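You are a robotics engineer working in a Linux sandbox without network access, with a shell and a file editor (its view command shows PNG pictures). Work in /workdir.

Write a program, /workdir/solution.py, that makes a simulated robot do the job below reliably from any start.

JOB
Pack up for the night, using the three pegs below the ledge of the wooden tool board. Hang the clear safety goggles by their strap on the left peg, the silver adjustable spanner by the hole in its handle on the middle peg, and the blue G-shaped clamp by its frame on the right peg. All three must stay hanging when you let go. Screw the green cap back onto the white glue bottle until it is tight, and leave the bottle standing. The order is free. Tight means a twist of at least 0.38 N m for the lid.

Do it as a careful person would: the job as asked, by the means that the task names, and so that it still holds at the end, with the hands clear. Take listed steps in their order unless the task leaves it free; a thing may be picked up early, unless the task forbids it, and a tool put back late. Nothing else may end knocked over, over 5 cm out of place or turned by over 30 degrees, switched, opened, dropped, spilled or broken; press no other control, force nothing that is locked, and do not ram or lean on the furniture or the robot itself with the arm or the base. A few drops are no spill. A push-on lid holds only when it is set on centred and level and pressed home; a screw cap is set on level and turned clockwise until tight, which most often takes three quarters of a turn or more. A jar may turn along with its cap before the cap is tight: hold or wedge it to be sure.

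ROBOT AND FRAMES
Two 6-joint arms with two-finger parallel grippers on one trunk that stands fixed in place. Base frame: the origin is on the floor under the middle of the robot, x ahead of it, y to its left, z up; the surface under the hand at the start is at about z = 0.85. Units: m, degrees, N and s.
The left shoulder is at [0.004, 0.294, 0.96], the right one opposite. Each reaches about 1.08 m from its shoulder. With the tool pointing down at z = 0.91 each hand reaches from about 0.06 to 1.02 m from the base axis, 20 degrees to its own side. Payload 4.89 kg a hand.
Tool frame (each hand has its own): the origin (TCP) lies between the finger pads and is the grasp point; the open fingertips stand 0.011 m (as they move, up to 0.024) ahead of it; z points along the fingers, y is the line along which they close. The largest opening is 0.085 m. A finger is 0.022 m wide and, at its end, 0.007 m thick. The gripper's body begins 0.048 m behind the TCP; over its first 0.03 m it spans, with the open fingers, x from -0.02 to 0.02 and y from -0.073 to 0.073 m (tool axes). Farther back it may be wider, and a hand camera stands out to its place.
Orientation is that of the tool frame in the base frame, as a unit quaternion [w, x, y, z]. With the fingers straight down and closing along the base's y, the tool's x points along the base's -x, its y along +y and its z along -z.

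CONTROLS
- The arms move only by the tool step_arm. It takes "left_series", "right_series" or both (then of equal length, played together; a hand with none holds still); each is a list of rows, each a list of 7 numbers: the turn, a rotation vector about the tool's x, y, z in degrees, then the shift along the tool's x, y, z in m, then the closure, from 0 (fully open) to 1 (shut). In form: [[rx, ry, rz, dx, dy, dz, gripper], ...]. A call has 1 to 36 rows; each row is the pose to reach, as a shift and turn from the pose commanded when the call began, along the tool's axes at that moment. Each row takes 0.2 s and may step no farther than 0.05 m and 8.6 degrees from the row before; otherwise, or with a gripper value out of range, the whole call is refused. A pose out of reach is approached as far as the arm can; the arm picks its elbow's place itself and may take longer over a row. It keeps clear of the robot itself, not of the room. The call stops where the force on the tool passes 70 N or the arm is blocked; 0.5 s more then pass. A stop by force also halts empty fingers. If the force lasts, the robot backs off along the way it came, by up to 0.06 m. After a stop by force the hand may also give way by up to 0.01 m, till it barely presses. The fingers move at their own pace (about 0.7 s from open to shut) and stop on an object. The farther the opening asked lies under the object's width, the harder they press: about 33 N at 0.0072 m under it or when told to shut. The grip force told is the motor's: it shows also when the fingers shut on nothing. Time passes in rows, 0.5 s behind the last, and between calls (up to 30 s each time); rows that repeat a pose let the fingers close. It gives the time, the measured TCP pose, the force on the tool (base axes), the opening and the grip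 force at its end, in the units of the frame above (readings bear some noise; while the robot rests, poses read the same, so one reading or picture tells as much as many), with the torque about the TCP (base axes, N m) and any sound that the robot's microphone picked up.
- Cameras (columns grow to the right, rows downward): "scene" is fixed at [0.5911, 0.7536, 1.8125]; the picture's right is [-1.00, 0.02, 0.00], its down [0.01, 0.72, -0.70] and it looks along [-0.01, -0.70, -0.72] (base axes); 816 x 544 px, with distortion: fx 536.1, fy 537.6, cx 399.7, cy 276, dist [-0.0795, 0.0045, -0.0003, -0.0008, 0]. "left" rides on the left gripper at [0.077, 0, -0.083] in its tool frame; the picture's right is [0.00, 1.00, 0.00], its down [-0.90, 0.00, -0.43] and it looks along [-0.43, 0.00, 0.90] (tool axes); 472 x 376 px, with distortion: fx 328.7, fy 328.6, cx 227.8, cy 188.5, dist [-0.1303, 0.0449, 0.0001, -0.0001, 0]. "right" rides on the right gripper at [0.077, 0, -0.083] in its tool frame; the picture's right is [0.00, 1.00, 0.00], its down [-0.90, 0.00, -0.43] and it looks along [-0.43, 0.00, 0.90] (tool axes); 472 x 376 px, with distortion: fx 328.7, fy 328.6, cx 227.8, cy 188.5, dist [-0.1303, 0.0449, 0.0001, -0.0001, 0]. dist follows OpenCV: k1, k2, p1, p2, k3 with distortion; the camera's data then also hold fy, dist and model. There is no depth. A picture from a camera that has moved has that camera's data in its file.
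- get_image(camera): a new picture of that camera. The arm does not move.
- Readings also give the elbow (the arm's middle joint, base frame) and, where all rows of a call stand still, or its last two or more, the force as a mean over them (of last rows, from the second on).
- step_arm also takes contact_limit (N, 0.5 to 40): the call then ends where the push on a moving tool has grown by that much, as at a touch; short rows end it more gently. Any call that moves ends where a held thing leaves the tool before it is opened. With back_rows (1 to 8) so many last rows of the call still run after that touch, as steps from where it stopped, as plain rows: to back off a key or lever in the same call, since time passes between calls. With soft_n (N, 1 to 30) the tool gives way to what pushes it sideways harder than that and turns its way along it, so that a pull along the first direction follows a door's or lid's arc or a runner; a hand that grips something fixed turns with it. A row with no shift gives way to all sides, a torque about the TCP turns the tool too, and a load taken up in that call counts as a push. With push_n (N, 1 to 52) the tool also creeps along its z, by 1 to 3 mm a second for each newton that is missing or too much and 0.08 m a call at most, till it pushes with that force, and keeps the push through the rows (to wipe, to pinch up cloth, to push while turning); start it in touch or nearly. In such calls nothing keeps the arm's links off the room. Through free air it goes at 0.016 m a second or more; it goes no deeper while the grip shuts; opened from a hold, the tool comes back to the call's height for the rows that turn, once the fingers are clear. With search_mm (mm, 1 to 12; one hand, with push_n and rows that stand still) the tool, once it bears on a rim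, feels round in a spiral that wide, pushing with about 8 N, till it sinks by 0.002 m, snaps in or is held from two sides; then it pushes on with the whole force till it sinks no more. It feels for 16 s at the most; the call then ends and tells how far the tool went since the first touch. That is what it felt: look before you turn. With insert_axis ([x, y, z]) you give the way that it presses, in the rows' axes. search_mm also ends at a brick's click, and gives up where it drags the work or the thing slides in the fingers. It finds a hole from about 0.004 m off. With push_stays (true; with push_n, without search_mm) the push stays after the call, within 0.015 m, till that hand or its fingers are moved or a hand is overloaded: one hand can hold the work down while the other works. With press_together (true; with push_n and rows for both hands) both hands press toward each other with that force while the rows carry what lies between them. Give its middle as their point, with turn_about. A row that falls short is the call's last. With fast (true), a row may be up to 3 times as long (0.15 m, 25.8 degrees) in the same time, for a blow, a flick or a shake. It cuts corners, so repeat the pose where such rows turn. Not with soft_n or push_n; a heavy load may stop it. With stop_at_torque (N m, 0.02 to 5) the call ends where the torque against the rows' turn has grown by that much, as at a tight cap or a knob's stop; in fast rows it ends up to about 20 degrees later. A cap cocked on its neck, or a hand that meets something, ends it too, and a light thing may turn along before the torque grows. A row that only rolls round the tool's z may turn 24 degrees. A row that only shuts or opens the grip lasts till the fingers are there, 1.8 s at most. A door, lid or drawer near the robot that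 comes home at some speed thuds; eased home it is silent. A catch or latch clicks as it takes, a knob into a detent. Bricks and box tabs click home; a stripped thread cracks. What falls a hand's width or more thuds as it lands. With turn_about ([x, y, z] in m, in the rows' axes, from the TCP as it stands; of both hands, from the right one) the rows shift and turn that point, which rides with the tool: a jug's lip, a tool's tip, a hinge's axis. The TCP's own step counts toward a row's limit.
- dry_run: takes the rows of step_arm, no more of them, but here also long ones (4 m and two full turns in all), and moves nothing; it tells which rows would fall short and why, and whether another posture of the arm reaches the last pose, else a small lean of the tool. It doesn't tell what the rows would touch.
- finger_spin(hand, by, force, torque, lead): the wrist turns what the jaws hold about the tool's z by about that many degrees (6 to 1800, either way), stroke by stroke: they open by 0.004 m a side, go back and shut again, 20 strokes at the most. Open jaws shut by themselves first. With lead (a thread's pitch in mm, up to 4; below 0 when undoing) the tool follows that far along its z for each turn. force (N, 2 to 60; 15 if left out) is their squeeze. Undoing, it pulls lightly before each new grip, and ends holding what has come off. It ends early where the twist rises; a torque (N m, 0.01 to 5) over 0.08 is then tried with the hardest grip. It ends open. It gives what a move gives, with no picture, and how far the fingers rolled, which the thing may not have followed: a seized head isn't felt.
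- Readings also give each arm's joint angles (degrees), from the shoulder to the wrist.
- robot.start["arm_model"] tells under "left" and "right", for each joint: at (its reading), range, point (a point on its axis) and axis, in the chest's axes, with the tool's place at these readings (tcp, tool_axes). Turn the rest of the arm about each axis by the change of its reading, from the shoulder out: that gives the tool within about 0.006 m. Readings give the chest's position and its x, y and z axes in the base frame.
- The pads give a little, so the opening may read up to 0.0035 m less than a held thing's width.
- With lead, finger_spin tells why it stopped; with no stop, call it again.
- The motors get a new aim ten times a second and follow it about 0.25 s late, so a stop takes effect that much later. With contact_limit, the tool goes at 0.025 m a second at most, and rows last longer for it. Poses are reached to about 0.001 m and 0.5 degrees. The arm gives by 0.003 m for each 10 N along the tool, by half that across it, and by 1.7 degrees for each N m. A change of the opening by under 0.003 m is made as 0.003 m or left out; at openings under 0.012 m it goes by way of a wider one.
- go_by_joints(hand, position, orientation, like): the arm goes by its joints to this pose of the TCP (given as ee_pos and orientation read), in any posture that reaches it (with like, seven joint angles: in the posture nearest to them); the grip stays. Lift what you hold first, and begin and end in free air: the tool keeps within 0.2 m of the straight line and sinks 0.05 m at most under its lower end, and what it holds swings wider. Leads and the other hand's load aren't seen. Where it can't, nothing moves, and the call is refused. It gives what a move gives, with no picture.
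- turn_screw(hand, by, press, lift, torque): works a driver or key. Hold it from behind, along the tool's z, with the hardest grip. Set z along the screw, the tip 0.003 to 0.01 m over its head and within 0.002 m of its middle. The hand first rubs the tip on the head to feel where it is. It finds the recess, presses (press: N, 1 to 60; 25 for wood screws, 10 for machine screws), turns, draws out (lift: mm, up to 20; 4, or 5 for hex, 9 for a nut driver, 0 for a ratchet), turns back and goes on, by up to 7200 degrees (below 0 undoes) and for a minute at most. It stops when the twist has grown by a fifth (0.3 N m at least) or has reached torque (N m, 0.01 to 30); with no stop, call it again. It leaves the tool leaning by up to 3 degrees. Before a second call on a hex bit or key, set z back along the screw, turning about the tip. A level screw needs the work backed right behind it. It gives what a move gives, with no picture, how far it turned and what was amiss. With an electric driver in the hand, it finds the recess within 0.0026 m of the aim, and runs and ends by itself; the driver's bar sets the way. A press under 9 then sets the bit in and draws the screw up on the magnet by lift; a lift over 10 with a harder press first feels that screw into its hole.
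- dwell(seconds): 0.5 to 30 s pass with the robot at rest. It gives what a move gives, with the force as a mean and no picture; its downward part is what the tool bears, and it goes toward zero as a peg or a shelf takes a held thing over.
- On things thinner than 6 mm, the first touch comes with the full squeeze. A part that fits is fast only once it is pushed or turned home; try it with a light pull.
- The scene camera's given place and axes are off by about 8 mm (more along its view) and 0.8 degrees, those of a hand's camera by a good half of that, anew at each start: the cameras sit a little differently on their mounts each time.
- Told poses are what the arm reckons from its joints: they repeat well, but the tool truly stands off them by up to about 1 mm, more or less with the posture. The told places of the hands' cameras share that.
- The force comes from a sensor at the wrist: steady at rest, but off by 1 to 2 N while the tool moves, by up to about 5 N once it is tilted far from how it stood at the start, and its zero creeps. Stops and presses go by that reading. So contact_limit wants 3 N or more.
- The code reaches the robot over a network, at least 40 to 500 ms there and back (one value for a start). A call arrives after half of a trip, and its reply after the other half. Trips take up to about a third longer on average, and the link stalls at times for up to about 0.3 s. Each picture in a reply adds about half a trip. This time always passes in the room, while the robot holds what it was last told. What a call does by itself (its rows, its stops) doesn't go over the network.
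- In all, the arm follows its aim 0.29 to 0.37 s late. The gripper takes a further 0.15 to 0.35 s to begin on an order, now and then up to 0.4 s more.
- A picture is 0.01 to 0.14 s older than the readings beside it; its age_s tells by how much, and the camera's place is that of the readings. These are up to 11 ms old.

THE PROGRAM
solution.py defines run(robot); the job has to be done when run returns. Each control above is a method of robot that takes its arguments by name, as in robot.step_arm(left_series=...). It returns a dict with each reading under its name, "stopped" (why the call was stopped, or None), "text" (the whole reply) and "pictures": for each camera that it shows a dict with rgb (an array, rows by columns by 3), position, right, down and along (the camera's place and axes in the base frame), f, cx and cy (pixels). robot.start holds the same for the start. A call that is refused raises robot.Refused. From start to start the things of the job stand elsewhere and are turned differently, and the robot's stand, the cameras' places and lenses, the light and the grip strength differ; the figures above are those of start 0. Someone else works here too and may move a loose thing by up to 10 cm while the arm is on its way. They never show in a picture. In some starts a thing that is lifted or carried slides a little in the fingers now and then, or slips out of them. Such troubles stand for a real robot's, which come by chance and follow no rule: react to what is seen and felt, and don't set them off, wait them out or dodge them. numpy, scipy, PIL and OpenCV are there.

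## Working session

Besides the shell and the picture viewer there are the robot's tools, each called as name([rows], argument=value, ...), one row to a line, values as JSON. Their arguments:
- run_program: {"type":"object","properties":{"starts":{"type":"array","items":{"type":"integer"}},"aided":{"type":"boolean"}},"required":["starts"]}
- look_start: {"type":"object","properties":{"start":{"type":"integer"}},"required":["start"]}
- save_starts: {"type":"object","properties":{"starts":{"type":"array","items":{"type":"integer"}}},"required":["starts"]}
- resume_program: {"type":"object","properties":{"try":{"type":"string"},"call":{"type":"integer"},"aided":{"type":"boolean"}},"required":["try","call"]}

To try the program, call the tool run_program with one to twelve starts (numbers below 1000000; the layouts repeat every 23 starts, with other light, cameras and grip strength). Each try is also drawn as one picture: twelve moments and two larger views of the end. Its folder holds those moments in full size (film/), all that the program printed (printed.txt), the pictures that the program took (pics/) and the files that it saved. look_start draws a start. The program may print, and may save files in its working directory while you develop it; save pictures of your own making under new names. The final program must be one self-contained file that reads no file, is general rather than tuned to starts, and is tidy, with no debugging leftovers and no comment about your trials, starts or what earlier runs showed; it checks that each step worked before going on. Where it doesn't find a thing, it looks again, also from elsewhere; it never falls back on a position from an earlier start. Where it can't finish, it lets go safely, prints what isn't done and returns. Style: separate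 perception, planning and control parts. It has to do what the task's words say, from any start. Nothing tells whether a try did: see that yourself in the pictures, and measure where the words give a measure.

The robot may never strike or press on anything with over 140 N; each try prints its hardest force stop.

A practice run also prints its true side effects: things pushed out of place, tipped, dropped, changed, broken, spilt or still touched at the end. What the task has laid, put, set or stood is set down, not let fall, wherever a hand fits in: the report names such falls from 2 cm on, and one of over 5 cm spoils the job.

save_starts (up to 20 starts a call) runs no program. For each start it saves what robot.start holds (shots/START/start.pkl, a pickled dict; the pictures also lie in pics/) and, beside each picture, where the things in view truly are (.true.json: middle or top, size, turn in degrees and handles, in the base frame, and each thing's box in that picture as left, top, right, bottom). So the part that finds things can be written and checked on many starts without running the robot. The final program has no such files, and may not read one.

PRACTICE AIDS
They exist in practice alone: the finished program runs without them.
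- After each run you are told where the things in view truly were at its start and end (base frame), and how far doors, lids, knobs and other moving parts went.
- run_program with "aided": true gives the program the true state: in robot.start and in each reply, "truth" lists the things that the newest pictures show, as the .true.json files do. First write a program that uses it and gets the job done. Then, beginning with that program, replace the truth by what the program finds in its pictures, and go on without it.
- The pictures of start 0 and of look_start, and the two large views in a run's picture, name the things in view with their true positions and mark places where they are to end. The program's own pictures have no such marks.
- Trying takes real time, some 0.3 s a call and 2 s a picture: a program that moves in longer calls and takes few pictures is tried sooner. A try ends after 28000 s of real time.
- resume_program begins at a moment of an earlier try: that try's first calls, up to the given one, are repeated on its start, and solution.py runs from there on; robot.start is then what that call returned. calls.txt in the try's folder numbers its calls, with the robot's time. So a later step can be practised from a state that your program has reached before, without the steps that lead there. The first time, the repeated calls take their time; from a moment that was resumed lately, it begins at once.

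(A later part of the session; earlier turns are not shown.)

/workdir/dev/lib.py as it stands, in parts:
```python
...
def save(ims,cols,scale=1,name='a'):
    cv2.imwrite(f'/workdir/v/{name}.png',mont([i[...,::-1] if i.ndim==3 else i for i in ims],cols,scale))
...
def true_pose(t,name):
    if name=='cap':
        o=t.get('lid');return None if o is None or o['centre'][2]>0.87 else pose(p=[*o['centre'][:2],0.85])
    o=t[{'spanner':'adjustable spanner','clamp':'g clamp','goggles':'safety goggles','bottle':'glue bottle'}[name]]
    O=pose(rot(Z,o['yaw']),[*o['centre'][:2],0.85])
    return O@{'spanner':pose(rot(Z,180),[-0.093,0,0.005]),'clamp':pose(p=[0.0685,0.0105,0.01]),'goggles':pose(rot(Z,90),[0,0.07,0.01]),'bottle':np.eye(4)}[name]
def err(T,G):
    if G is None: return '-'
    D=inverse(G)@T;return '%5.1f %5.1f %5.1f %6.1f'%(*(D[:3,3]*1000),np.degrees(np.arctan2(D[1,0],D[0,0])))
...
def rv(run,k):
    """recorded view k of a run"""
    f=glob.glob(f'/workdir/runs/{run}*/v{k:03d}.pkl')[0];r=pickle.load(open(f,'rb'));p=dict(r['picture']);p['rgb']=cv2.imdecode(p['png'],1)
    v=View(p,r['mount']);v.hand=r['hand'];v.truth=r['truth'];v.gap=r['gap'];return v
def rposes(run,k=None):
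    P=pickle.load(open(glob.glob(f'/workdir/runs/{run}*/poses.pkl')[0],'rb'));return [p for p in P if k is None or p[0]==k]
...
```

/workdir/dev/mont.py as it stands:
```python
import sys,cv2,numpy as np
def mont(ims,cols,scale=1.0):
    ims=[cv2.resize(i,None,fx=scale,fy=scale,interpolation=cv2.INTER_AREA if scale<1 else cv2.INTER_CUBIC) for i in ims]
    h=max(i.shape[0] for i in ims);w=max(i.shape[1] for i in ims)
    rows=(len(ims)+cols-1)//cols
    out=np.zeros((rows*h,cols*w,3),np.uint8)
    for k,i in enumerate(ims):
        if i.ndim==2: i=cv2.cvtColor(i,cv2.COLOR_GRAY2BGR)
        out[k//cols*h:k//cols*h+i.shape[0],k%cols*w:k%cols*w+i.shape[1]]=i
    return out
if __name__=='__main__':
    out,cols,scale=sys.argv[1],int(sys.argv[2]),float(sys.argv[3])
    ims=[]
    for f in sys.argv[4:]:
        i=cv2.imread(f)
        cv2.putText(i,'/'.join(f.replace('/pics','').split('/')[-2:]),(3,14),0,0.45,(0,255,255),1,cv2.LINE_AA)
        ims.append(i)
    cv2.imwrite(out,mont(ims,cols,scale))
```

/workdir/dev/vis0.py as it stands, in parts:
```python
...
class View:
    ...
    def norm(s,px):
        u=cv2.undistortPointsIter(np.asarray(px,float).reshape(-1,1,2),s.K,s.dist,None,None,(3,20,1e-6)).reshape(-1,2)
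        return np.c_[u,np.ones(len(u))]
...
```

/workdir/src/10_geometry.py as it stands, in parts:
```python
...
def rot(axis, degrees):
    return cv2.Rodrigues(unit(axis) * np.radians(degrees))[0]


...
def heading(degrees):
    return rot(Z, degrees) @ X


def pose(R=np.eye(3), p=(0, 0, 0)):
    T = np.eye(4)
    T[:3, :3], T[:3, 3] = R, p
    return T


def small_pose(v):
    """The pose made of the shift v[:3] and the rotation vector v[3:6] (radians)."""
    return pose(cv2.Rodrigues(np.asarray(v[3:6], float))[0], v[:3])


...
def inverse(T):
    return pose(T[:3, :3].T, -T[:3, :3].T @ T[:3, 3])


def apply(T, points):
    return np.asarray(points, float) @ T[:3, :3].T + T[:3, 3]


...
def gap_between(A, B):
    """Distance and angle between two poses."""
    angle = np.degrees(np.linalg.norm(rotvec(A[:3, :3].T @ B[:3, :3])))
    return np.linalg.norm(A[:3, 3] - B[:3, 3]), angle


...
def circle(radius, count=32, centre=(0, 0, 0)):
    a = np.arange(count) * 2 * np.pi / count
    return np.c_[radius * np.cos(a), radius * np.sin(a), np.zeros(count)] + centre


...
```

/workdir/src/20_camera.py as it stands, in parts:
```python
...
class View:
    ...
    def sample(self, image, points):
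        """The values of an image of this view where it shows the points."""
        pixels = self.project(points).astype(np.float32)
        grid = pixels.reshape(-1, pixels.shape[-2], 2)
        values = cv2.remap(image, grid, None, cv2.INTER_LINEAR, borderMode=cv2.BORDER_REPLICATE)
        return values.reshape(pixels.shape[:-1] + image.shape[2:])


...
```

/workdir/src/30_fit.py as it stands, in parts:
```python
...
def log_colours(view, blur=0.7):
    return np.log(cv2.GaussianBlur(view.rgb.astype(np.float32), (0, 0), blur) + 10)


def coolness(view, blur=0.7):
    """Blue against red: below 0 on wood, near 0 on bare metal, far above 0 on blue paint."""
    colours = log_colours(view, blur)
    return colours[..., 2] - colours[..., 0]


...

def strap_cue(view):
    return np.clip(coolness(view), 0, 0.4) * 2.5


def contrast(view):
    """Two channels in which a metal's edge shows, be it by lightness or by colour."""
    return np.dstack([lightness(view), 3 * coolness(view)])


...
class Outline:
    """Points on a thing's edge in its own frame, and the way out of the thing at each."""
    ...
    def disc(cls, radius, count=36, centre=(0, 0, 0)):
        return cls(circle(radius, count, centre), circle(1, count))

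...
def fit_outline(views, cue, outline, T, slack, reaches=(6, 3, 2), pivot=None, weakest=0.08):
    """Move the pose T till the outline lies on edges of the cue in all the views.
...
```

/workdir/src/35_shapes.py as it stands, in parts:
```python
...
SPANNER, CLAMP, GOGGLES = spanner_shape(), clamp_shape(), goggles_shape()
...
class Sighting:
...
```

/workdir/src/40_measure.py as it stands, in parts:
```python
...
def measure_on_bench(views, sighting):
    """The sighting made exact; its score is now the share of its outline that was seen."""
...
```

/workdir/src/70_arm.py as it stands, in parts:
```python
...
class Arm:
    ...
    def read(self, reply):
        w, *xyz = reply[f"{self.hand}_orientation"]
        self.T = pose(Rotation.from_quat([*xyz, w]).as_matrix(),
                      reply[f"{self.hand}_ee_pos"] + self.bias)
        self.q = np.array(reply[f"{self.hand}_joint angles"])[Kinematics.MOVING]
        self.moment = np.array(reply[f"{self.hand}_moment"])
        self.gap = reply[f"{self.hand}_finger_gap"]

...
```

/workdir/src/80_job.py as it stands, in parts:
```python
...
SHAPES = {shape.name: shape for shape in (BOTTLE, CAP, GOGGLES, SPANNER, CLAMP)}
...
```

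View /workdir/v/a.png

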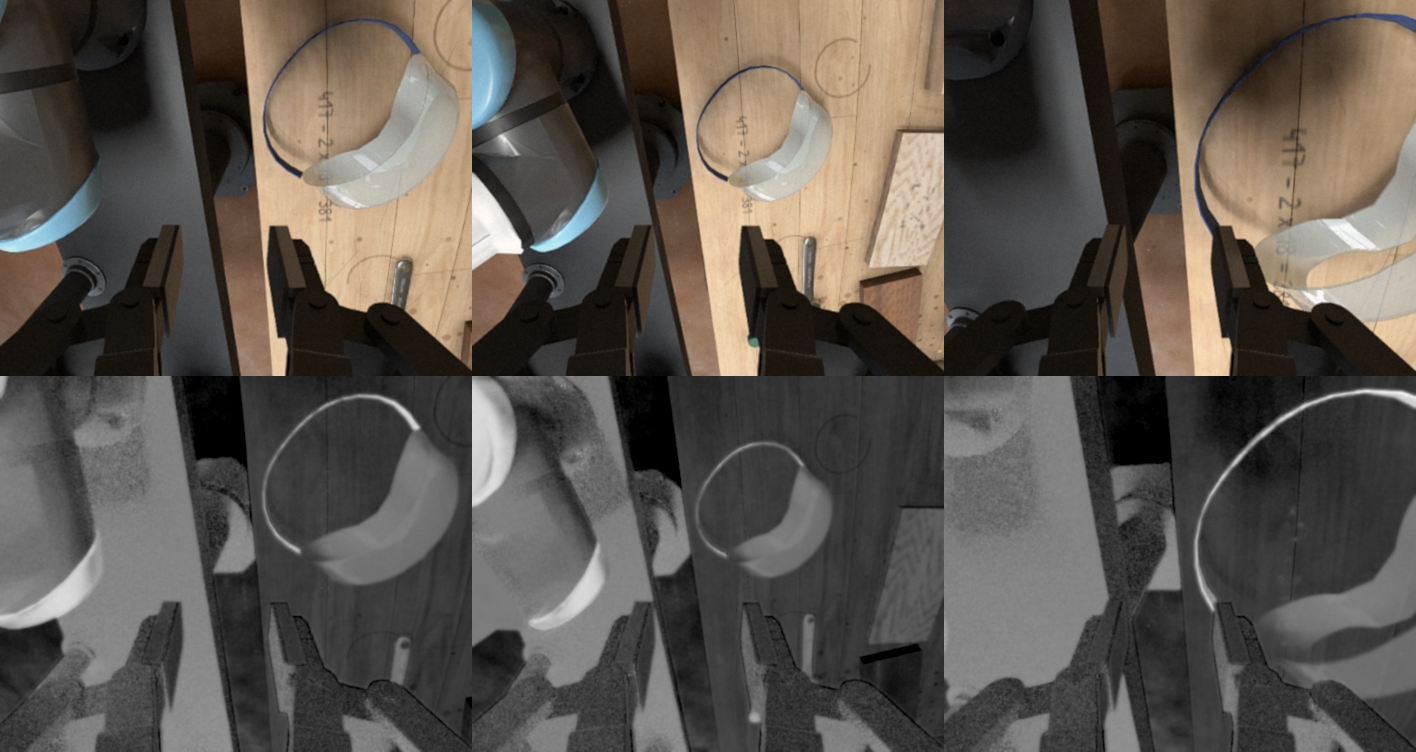

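```bash
cd /workdir; python - <<'EOF'
p='src/30_fit.py';s=open(p).read()
s=s.replace('''def strap_cue(view):
    return np.clip(coolness(view), 0, 0.4) * 2.5
''','''def strap_cue(view):
    """Bands that are both bluer than what lies round them and darker in red."""
    def stands_out(image):
        return cv2.morphologyEx(image, cv2.MORPH_TOPHAT, np.ones((61, 61), np.uint8))

    both = np.minimum(stands_out(coolness(view)), stands_out(-log_colours(view)[..., 0]))
    return np.clip(both - 0.15, 0, 0.3) / 0.3
''')
open(p,'w').write(s)
EOF
cat >> dev/lib.py <<'EOF'
TN={'spanner':'adjustable spanner','clamp':'g clamp','goggles':'safety goggles','bottle':'glue bottle','cap':'lid'}
def vtruth(v): return {o['name']:o for o in (v.truth or []) if not(o['name']=='lid' and o['centre'][0]>0.8)}
def notes(run,what,name):
    return [(k,T) for k,w,n,T in rposes(run) if w==what and isinstance(n,str) and n==name]
EOF
cat > dev/eval_still.py <<'EOF'
exec(open('/workdir/dev/lib.py').read())
name=sys.argv[1];rng=np.random.default_rng(0);cnt=0
for run in sys.argv[2:]:
  for d in sorted(glob.glob(f'/workdir/runs/{run}*')):
    run=os.path.basename(d)+'/../'+os.path.basename(d)
    for k,T in notes(run,'still',name)[:8]:
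        v=rv(run,k);t=vtruth(v)
        if TN[name] not in t: continue
        G=true_pose(t,name);out=[]
        def tryit(d,a):
            c=Sighting(SHAPES[name],G).middle;u=heading(rng.uniform(0,360))
            S=pose(p=c+d*u)@pose(rot(Z,0 if SHAPES[name].round else a*rng.choice([-1,1])))@pose(p=-c)@G
            return measure_on_bench([v],Sighting(SHAPES[name],S))
        m=tryit(0.003,3)
        bad=[tryit(rng.uniform(0.015,0.06),rng.uniform(0,10)) for _ in range(12)]
        bad=[b.score for b in bad if gap_between(b.T,m.T)[0]>0.006]
        print(os.path.basename(d),k,'h%.2f'%(v.tool[2,3]-0.85),err(m.T,G),'%.2f'%m.score,'false %.2f'%max(bad+[0]))
EOF
python dev/eval_still.py goggles 013 014
```

```text
013_start0 19 h0.27   1.8  -3.7   0.0   -2.1 1.00 false 1.00
013_start0 20 h0.13   0.9  -7.7   0.0   -5.3 1.00 false 1.00
013_start0 21 h0.05   0.8  -1.8   0.0   -2.3 1.00 false 1.00
014_start1 19 h0.27   2.1  -0.3   0.0   -0.8 1.00 false 1.00
014_start1 23 h0.27   2.2  -1.5   0.0   -1.7 1.00 false 1.00
014_start1 27 h0.27   1.6  -0.5   0.0   -1.0 1.00 false 0.98
014_start1 28 h0.13   2.0   1.4   0.0    0.3 0.98 false 1.00
014_start1 29 h0.05  -1.9   7.5   0.0    0.5 0.47 false 0.47
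014_start1 33 h0.27   2.6  -0.5   0.0   -0.1 1.00 false 1.00
014_start1 37 h0.27   2.0  -0.5   0.0   -0.5 1.00 false 1.00
014_start1 41 h0.27   2.4  -0.1   0.0   -0.1 1.00 false 1.00
014_start5 19 h0.27   1.7   0.3   0.0   -1.4 1.00 false 0.98
014_start5 20 h0.13   1.2   1.7   0.0   -0.2 0.95 false 1.00
014_start5 21 h0.05   1.1   2.0   0.0   -0.4 1.00 false 0.92
014_start9 19 h0.27   2.6   0.2   0.0   -0.6 1.00 false 1.00
014_start9 20 h0.13   2.5  -1.3   0.0   -1.8 0.93 false 0.95
014_start9 21 h0.05   0.9   0.9   0.0   -1.5 1.00 false 0.83
```

```bash
cd /workdir; grep -E "spanner|SETBACK|stopped|sound|thread|miss|went" runs/014_start1/log.txt | cut -c1-200 | sed -n 4,45p;  grep -E "spanner|SETBACK|stopped|sound|thread|miss|went" runs/014_start5/log.txt | cut -c1-200 | sed -n 46,65p; python - <<'EOF'
exec(open('/workdir/dev/lib.py').read())
v=rv('014_start5',35);print(vtruth(v)['adjustable spanner'])
ims=[]
xs,ys=np.meshgrid(np.arange(-0.205,0.02,0.0002),np.arange(0.035,-0.035,-0.0002))
for run,k in (('014_start5',35),('014_start5',36),('014_start9',28),('014_start9',46),('014_start9',47)):
    v=rv(run,k);T=rposes(run,k)[0][3]
    P=apply(T,np.dstack([xs,ys,0*xs+0.003]));im=v.sample(v.rgb,P).copy()
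    for p in SPANNER.outline.points: cv2.circle(im,(int((p[0]+0.205)/0.0002),int((0.035-p[1])/0.0002)),1,(255,0,0),-1)
    ims.append(im)
save(ims,1,0.8)
EOF
```

```text
c100 t201 v44 SETBACK the goggles is never where it was seen
c156 t294 v68 SETBACK the goggles is never where it was seen
c212 t388 v92 SETBACK the goggles is never where it was seen
c268 t483 v116 SETBACK the goggles is never where it was seen
c324 t577 v140 SETBACK the goggles is never where it was seen
c380 t672 v164 SETBACK the goggles is never where it was seen
c384 t683 v165 plan spanner left 0.1037 True
c387 t688 v166 still spanner 0.7087 0.0032 @[0.4326 0.0718 0.8548] 89.7
c389 t691 v167 still spanner 0.6142 0.0012 @[0.4317 0.0723 0.8548] 90.7
c391 t694 v168 still spanner 0.7300 0.0004 @[0.4314 0.0721 0.8548] 90.7
c393 t700 v168 touch spanner True [ 0.0002 -0.     -0.0003]
c395 t703 v168 took spanner 0.0216
c396 t705 v168    truth adjustable spanner [430. -19. 887. -90.   0.]
c397 t708 v168    truth adjustable spanner [ 429.  -19. 1172.  -90.    0.]
c397 t708 v168 hang spanner left [-0.  0. -8.] [ 17.6725  62.3907  42.9062 197.3217 106.5915 171.4448]
c398 t714 v168    truth adjustable spanner [ 777.    4. 1162.   77.   58.]
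c399 t718 v168    truth adjustable spanner [ 813.   84. 1153.  117.   85.]
c400 t720 v168    truth adjustable spanner [ 813.   84. 1151.  122.   85.]
c401 t720 v169 inhand spanner 0.9271 [ 0.0047  0.0007 -0.0092] [-0.0561 -9.6362 -0.9537] 0.0216 @[0.823  0.0711 1.2406] -116.2
c401 t720 v169 hang spanner left [0. 0. 5.] [  19.1377   57.345    46.0147  185.3376  108.5001 -171.4545]
c402 t727 v169    truth adjustable spanner [ 810.   74. 1208.  117.   95.]
c403 t734 v169    truth adjustable spanner [ 801.   53. 1155. -119.   77.]
c404 t736 v169    truth adjustable spanner [ 799.   61. 1153. -159.   75.]
c406 t737 v170 inhand spanner 0.9570 [-0.001  -0.0011  0.0041] [0.0638 2.217  1.1635] 0.0216 @[0.8229 0.0704 1.2406] 40.8
c407 t740 v170    truth adjustable spanner [ 924.   14. 1141. -160.   78.]
c409 t742 v171 inhand spanner 0.9570 [-0.0006 -0.0001 -0.0002] [0.0004 1.7159 0.0204] 0.0216 @[0.9445 0.0216 1.2292] 35.6
c410 t745 v171    truth adjustable spanner [ 925.   71. 1141. -156.   79.]
c412 t746 v172 inhand spanner 0.9570 [0.0005 0.0002 0.    ] [-0.0476 -0.7728 -0.2231] 0.0216 @[0.9434 0.0781 1.2296] 48.1
c412 t746 v172 thread [([-0.0006, -0.0374,  0.1093]), ([-0.0005, -0.0368,  0.1086])] [-0.0023  0.0001 -0.0007]
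c412 t746 v172 miss [ 0.0167 -0.0276 -0.0021]
c413 t750 v172    truth adjustable spanner [ 942.   43. 1139. -157.   79.]
c414 t750 v173 miss [-0.0003  0.0002  0.0003]
c416 t752 v174 miss [ 0.001  -0.     -0.0005]
c418 t754 v175 miss [-0.0003 -0.0001  0.0002]
c419 t761 v175    truth adjustable spanner [ 962.   44. 1137. -157.   79.]
c420 t765 v175    truth adjustable spanner [ 983.   43. 1135. -156.   79.]
c420 t765 v175 went False 0.0298
c421 t767 v175 lowered spanner [-0.0017  0.0003 -0.0277]
c422 t769 v175    truth adjustable spanner [1005.   45. 1132.  -57.   92.]
c423 t771 v175    truth adjustable spanner [ 999.   52. 1132.  160.   88.]
c424 t774 v175    truth adjustable spanner [1005.   50. 1132.  -20.   92.]
c425 t776 v175    truth adjustable spanner [1000.   51. 1132.  160.   89.]
c133 t245 v44 miss [ 0.0182 -0.0293 -0.0028]
c134 t248 v44    truth adjustable spanner [ 938.    8. 1140.  161.   76.]
c135 t248 v45 miss [-0.0003  0.0005  0.0001]
c137 t250 v46 miss [-0.0003  0.0004  0.0001]
c139 t251 v47 miss [ 0.0005 -0.0007 -0.0004]
c141 t252 v48 miss [0.0006 0.0005 0.0004]
c144 t260 v49    truth adjustable spanner [ 956.    8. 1139.  162.   76.]
c144 t260 v49 went True 0.0062
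c145 t262 v49    truth adjustable spanner [ 925.    9. 1142.  161.   76.]
c146 t263 v49    truth adjustable spanner [ 917.  -19. 1142.  163.   75.]
c148 t264 v50 inhand spanner 0.9681 [ 0.0001 -0.0001 -0.0001] [-0.0047 -0.1842  0.1539] 0.0217 @[ 0.9423 -0.0298  1.2308] -45.5
c149 t266 v50    truth adjustable spanner [ 919.   36. 1142.  165.   75.]
c151 t267 v51 inhand spanner 0.9787 [-0.0001 -0.      0.0003] [-0.0156  0.0731 -0.0051] 0.0217 @[0.9436 0.0261 1.2313] -41.1
c151 t267 v51 thread [([ 0.0015, -0.0358,  0.1089]), ([ 0.0016, -0.0357,  0.1086])] [-0.0009 -0.001  -0.0003]
c151 t267 v51 miss [ 0.0177 -0.0291 -0.0013]
c152 t270 v51    truth adjustable spanner [ 936.    7. 1141.  165.   75.]
c153 t270 v52 miss [ 0.0006  0.     -0.0003]
c154 t277 v52    truth adjustable spanner [ 956.    8. 1139.  165.   75.]
c155 t278 v52    truth adjustable spanner [ 959.    7. 1139.  165.   75.]
c155 t278 v52 went True 0.0121
{'name': 'adjustable spanner', 'centre': [0.482, -0.038, 0.858], 'size': [0.208, 0.056, 0.015], 'yaw': -78.0, 'tilt': 0, 'foot_top_z': [0.85, 0.865], 'handles': [[0.475, -0.001, 0.855]]}
```

View /workdir/v/a.png

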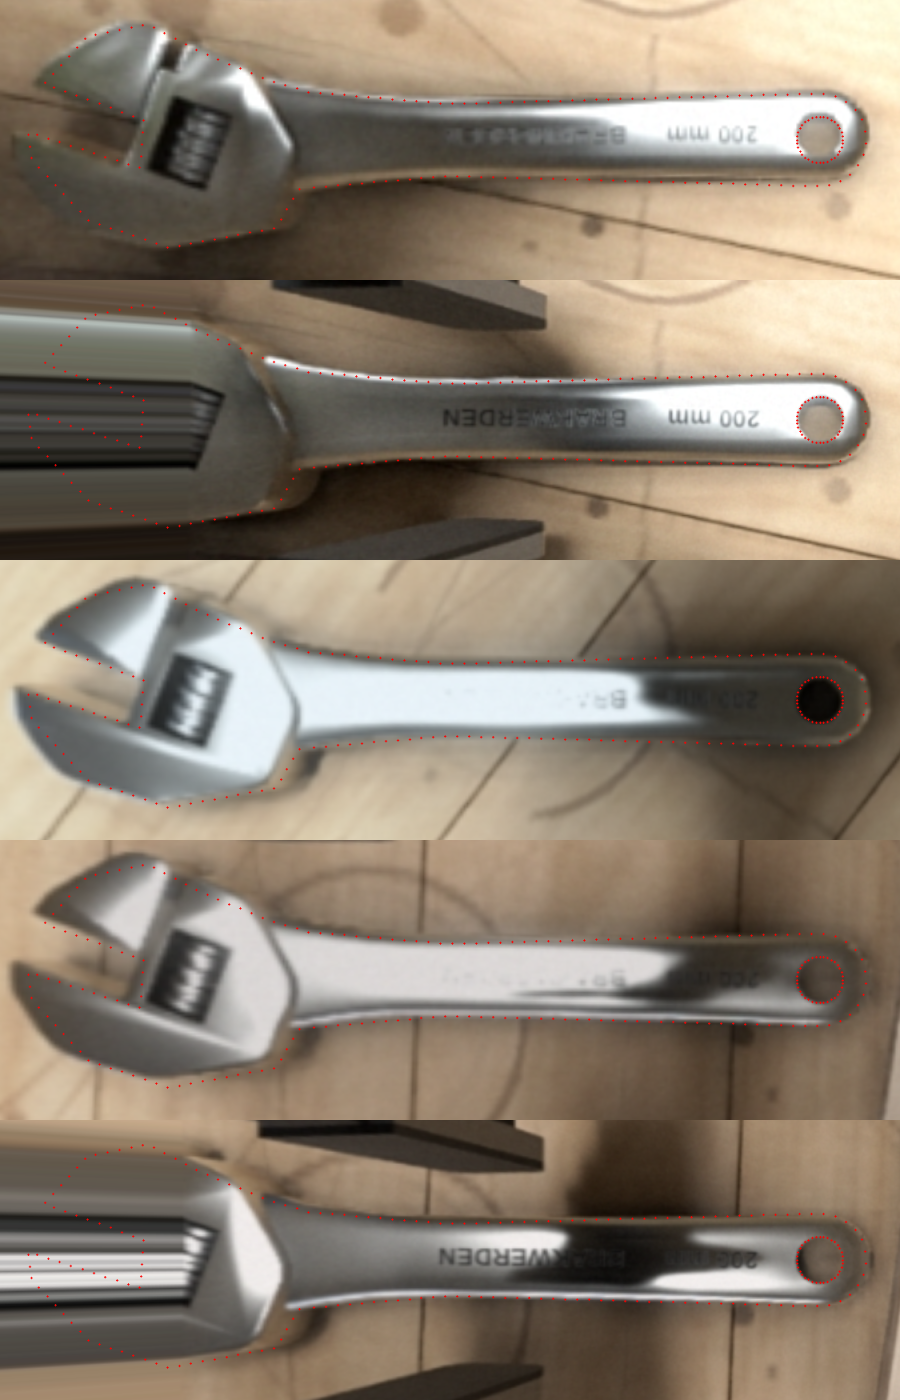

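```bash
cd /workdir; python - <<'EOF'
exec(open('/workdir/dev/lib.py').read())
ims=[]
xs,ys=np.meshgrid(np.arange(-0.11,0.02,0.0001),np.arange(0.02,-0.02,-0.0001))
for run,k,k0,D in (('014_start5',37,36,([0.0057,-0.0016,-0.0107],[-0.0025,-10.3995,0.5024])),('014_start1',169,168,([0.0047,0.0007,-0.0092],[-0.0561,-9.6362,-0.9537])),('014_start9',48,47,([0.0054,-0.0016,-0.01],[-0.0155,-13.8261,0.8856]))):
    v=rv(run,k);T=rposes(run,k)[0][3]
    new=inverse(T)@v.tool;old=new@inverse(small_pose(np.r_[D[0],np.radians(D[1])]))
    print(old[:3,3], np.degrees(np.arctan2(old[2,0],old[0,0])))
    T=v.tool@inverse(old)
    P=apply(T,np.dstack([xs,ys,0*xs]));im=v.sample(v.rgb,P).copy()
    C=v.sample(contrast(v),P);G=np.linalg.norm(C[16:]-C[:-16],axis=-1)[...];G=cv2.blur(G,(30,1))
    row=[]
    for x in (0,-0.01,-0.02,-0.03,-0.04,-0.05,-0.06,-0.07,-0.08,-0.09):
        j=int((x+0.11)/0.0001);g=G[:,j];y=0.02-(np.arange(len(g))+8)*0.0001
        a=(y>0.007)&(y<0.0135);b=(y<-0.007)&(y>-0.0135)
        row.append('%.1f/%.1f'%(1000*(y[a][g[a].argmax()]-y[b][g[b].argmax()]),500*(y[a][g[a].argmax()]+y[b][g[b].argmax()])))
    print(row)
    best=max((fit_outline([v],contrast,Outline.disc(r),T,[0.003,0.003,0.00001,0,0,0],(6,3,1))[::-1]+(r,) for r in np.arange(0.005,0.0066,0.0001)),key=lambda a:a[0])
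    print(best[0],best[2],(inverse(T)@best[1])[:3,3])
    for p in SPANNER.outline.points: cv2.circle(im,(int((p[0]+0.11)/0.0001),int((0.02-p[1])/0.0001)),2,(255,0,0),-1)
    ims.append(im)
save(ims,1,0.8)
EOF
```

```text
[-0.0698 -0.      0.0207] 7.000033321367162
['23.0/-0.9', '22.3/-1.2', '21.5/-1.1', '20.9/-1.0', '18.9/-1.9', '17.3/-1.4', '24.9/-0.9', '20.2/-0.8', '21.7/-0.8', '24.1/-0.8']
1.0 0.005700000000000002 [ 0.0003 -0.0011  0.    ]
[-0.0657  0.      0.0207] 6.999993552304516
['22.6/-0.5', '19.9/-1.3', '19.2/-0.6', '19.1/-0.7', '17.3/-0.0', '18.5/0.6', '20.5/-0.1', '18.7/0.7', '23.0/0.0', '25.3/-0.0']
1.0 0.005800000000000002 [ 0.0006 -0.0002  0.    ]
[-0.0683  0.      0.0208] 6.999984693954126
['23.8/-0.6', '22.5/-0.9', '20.1/-1.8', '19.3/-1.8', '18.8/-1.7', '17.0/-0.6', '25.4/-0.7', '16.8/-0.6', '22.2/-0.7', '24.8/-0.9']
1.0 0.0059000000000000025 [ 0.0013 -0.001   0.    ]
```

View /workdir/v/a.png

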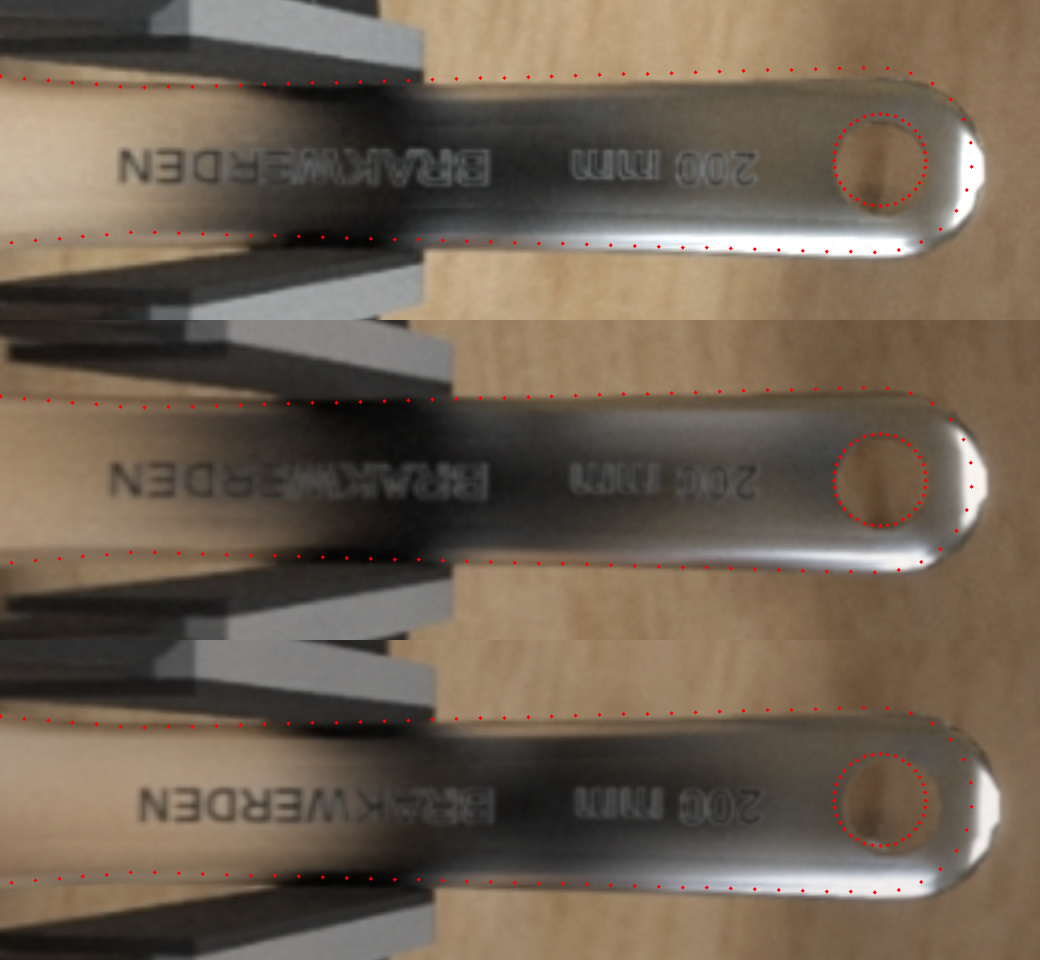

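```bash
cd /workdir; grep -E "goggles|clamp|lid|cap|seat|turned|twist|neck" runs/014_start9/log.txt | cut -c1-150 | sed -n 9,200p | grep -v -E "search|found|still"; grep -E "spanner|SETBACK|stopped|sound|thread|miss|went" runs/014_start5/log.txt | cut -c1-160 | sed -n 66,100p | grep -E "went|lowered|hanging"
```

```text
c41 t72 v18 plan goggles left 0.1951 True
c51 t106 v21 touch goggles True [-0.     -0.0002  0.0024]
c53 t108 v21 took goggles 0.0064
c54 t110 v21    truth safety goggles [377. 193. 905. -28.   9.]
c55 t113 v21    truth safety goggles [ 377.  193. 1188.  -29.   10.]
c55 t113 v21 hang goggles left [ 0. -7.  0.] [  4.5895  55.65    52.962  208.4355 100.2171 126.0768]
c56 t119 v21    truth safety goggles [ 718.  331. 1243.  119.   49.]
c57 t124 v21    truth safety goggles [ 812.  220. 1167.  -86.  101.]
c59 t125 v22 inhand goggles 1.0000 [0.0001 0.0003 0.0007] [ 0.022 -4.51   0.018] 0.0044 @[0.8174 0.2191 1.2405] -172.4
c59 t125 v22 hang goggles left [ 0. -7.  0.] [  5.8188  55.1878  52.2008 204.5368 105.0831 126.4679]
c60 t126 v22    truth safety goggles [ 813.  217. 1167.  -83.   98.]
c62 t127 v23 inhand goggles 1.0000 [-0.0008  0.0003  0.0028] [ 0.0105 -1.1306  0.1197] 0.0044 @[0.8173 0.2193 1.2416] -178.0
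c63 t130 v23    truth safety goggles [ 935.  198. 1177.  -82.   97.]
c64 t130 v24 inhand goggles 1.0000 [-0.0003  0.      0.0004] [ 0.0173 -0.763   0.0969] 0.0044 @[0.9393 0.1989 1.2514] -175.0
c65 t131 v24    truth safety goggles [ 945.  198. 1177.  -81.   97.]
c66 t138 v24    truth safety goggles [ 999.  199. 1172.  -81.   97.]
c67 t139 v24    truth safety goggles [ 999.  199. 1159.  -81.   97.]
c68 t142 v24    truth safety goggles [ 999.  198. 1151.  -81.   97.]
c68 t142 v24 lowered goggles [ 0.0002  0.0006 -0.0334]
c75 t152 v25 hanging goggles 1.0000 [-0.0002  0.001  -0.023 ] @[0.9938 0.2003 1.2257] -174.7
c246 t453 v78 plan clamp right 0.1208 True
c255 t468 v81 touch clamp True [ 0.0001  0.0003 -0.0003]
c257 t470 v81 took clamp 0.0216
c258 t472 v81    truth g clamp [ 344. -437.  894.  -86.    0.]
c259 t475 v81    truth g clamp [ 345. -437. 1173.  -86.    4.]
c259 t475 v81 hang clamp right [ 0.2356 -2.9938 -8.9979] [   1.874    50.5064   62.1404  200.644    92.0015 -170.924 ]
c260 t479 v81    truth g clamp [ 827. -278. 1171.  -78.   90.]
c261 t480 v81    truth g clamp [ 827. -281. 1172.  -77.   90.]
c262 t480 v82 inhand clamp 0.9322 [-0.0025 -0.0001 -0.0001] [-0.1852  4.6333 -1.2407] 0.0216 @[ 0.826  -0.2825  1.242 ] -56.0
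c262 t480 v82 hang clamp right [  0.3142  -2.989  -11.9973] [   2.5398   53.0546   60.3138  205.878    93.7606 -169.3953]
c263 t482 v82    truth g clamp [ 827. -277. 1171. -108.   96.]
c265 t483 v83 inhand clamp 0.9153 [-0.      0.     -0.0001] [-0.1661 -0.112  -0.1193] 0.0216 @[ 0.8207 -0.2807  1.2422] -82.8
c266 t485 v83    truth g clamp [ 948. -295. 1182. -105.   95.]
c267 t485 v84 inhand clamp 0.9153 [0.     0.     0.0001] [-0.1752 -0.2498 -0.1482] 0.0216 @[ 0.9409 -0.299   1.2519] -82.6
c268 t487 v84    truth g clamp [ 957. -295. 1181. -103.   95.]
c269 t493 v84    truth g clamp [1016. -295. 1176. -103.   95.]
c270 t495 v84    truth g clamp [1015. -299. 1163. -103.   95.]
c271 t498 v84    truth g clamp [1015. -299. 1154. -103.   95.]
c271 t498 v84 lowered clamp [-0.0012 -0.0011 -0.0386]
c272 t500 v84    truth g clamp [1011. -302. 1153.  -86.   91.]
c273 t501 v84    truth g clamp [1012. -308. 1154.  -98.   91.]
c274 t504 v84    truth g clamp [1012. -306. 1154.  -90.   91.]
c278 t508 v85 hanging clamp 0.9174 [-0.0011  0.0004 -0.0396] @[ 1.0094 -0.3002  1.2242] -113.0
c281 t517 v86 plan cap right 0.0438 True
c290 t530 v89 touch cap True [ 0.0002 -0.0002  0.0002]
c295 t539 v89 took cap 0.0296
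c296 t540 v89    truth lid [ 330. -249.  888.  -90.    0.]
c297 t544 v89    truth lid [ 329. -249. 1173.  -90.    0.]
c298 t545 v89    truth lid [ 463. -270. 1127.  -90.    0.]
c306 t566 v91    truth lid [ 480. -260. 1076.   46.    0.]
c308 t566 v92 neck 1.0000 @[ 0.4798 -0.2593  0.85  ] 0.0
c309 t572 v92    truth lid [ 480. -261. 1075. -151.    0.]
c310 t573 v92    truth lid [ 480. -261. 1075. -134.    0.]
c312 t574 v93 neck 1.0000 @[ 0.4786 -0.2598  0.85  ] 0.0
c314 t577 v93    truth lid [ 480. -260. 1032. -134.    1.]
c316 t582 v93    truth lid [ 480. -260. 1017. -134.    0.]
c316 t582 v93 seat True [-0.0001  0.0001 -0.0094]
c317 t587 v93    truth lid [ 480. -260. 1015.   76.    0.]
c317 t587 v93 turned 149.7000 False [0.0001 0.0001 0.0142]
c318 t590 v93    truth lid [ 480. -260. 1014.  -26.    0.]
c318 t590 v93 turned 252.5000 True [-0.0003  0.0002  0.013 ]
c319 t591 v93 twist 0.3800
c320 t592 v93    truth lid [ 479. -260. 1014.  -31.    0.]
c320 t592 v93 twist 0.4600
c321 t593 v93    truth lid [ 479. -260. 1014.  -34.    0.]
c321 t593 v93 twist 0.5400
c174 t305 v59 went False 0.0306
c175 t306 v59 lowered spanner [-0.0015 -0.0011 -0.0297]
c182 t317 v60 hanging spanner 0.8199 [-0.0006 -0.001  -0.0324] @[ 1.0053 -0.0032  1.2253] -10.9
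```

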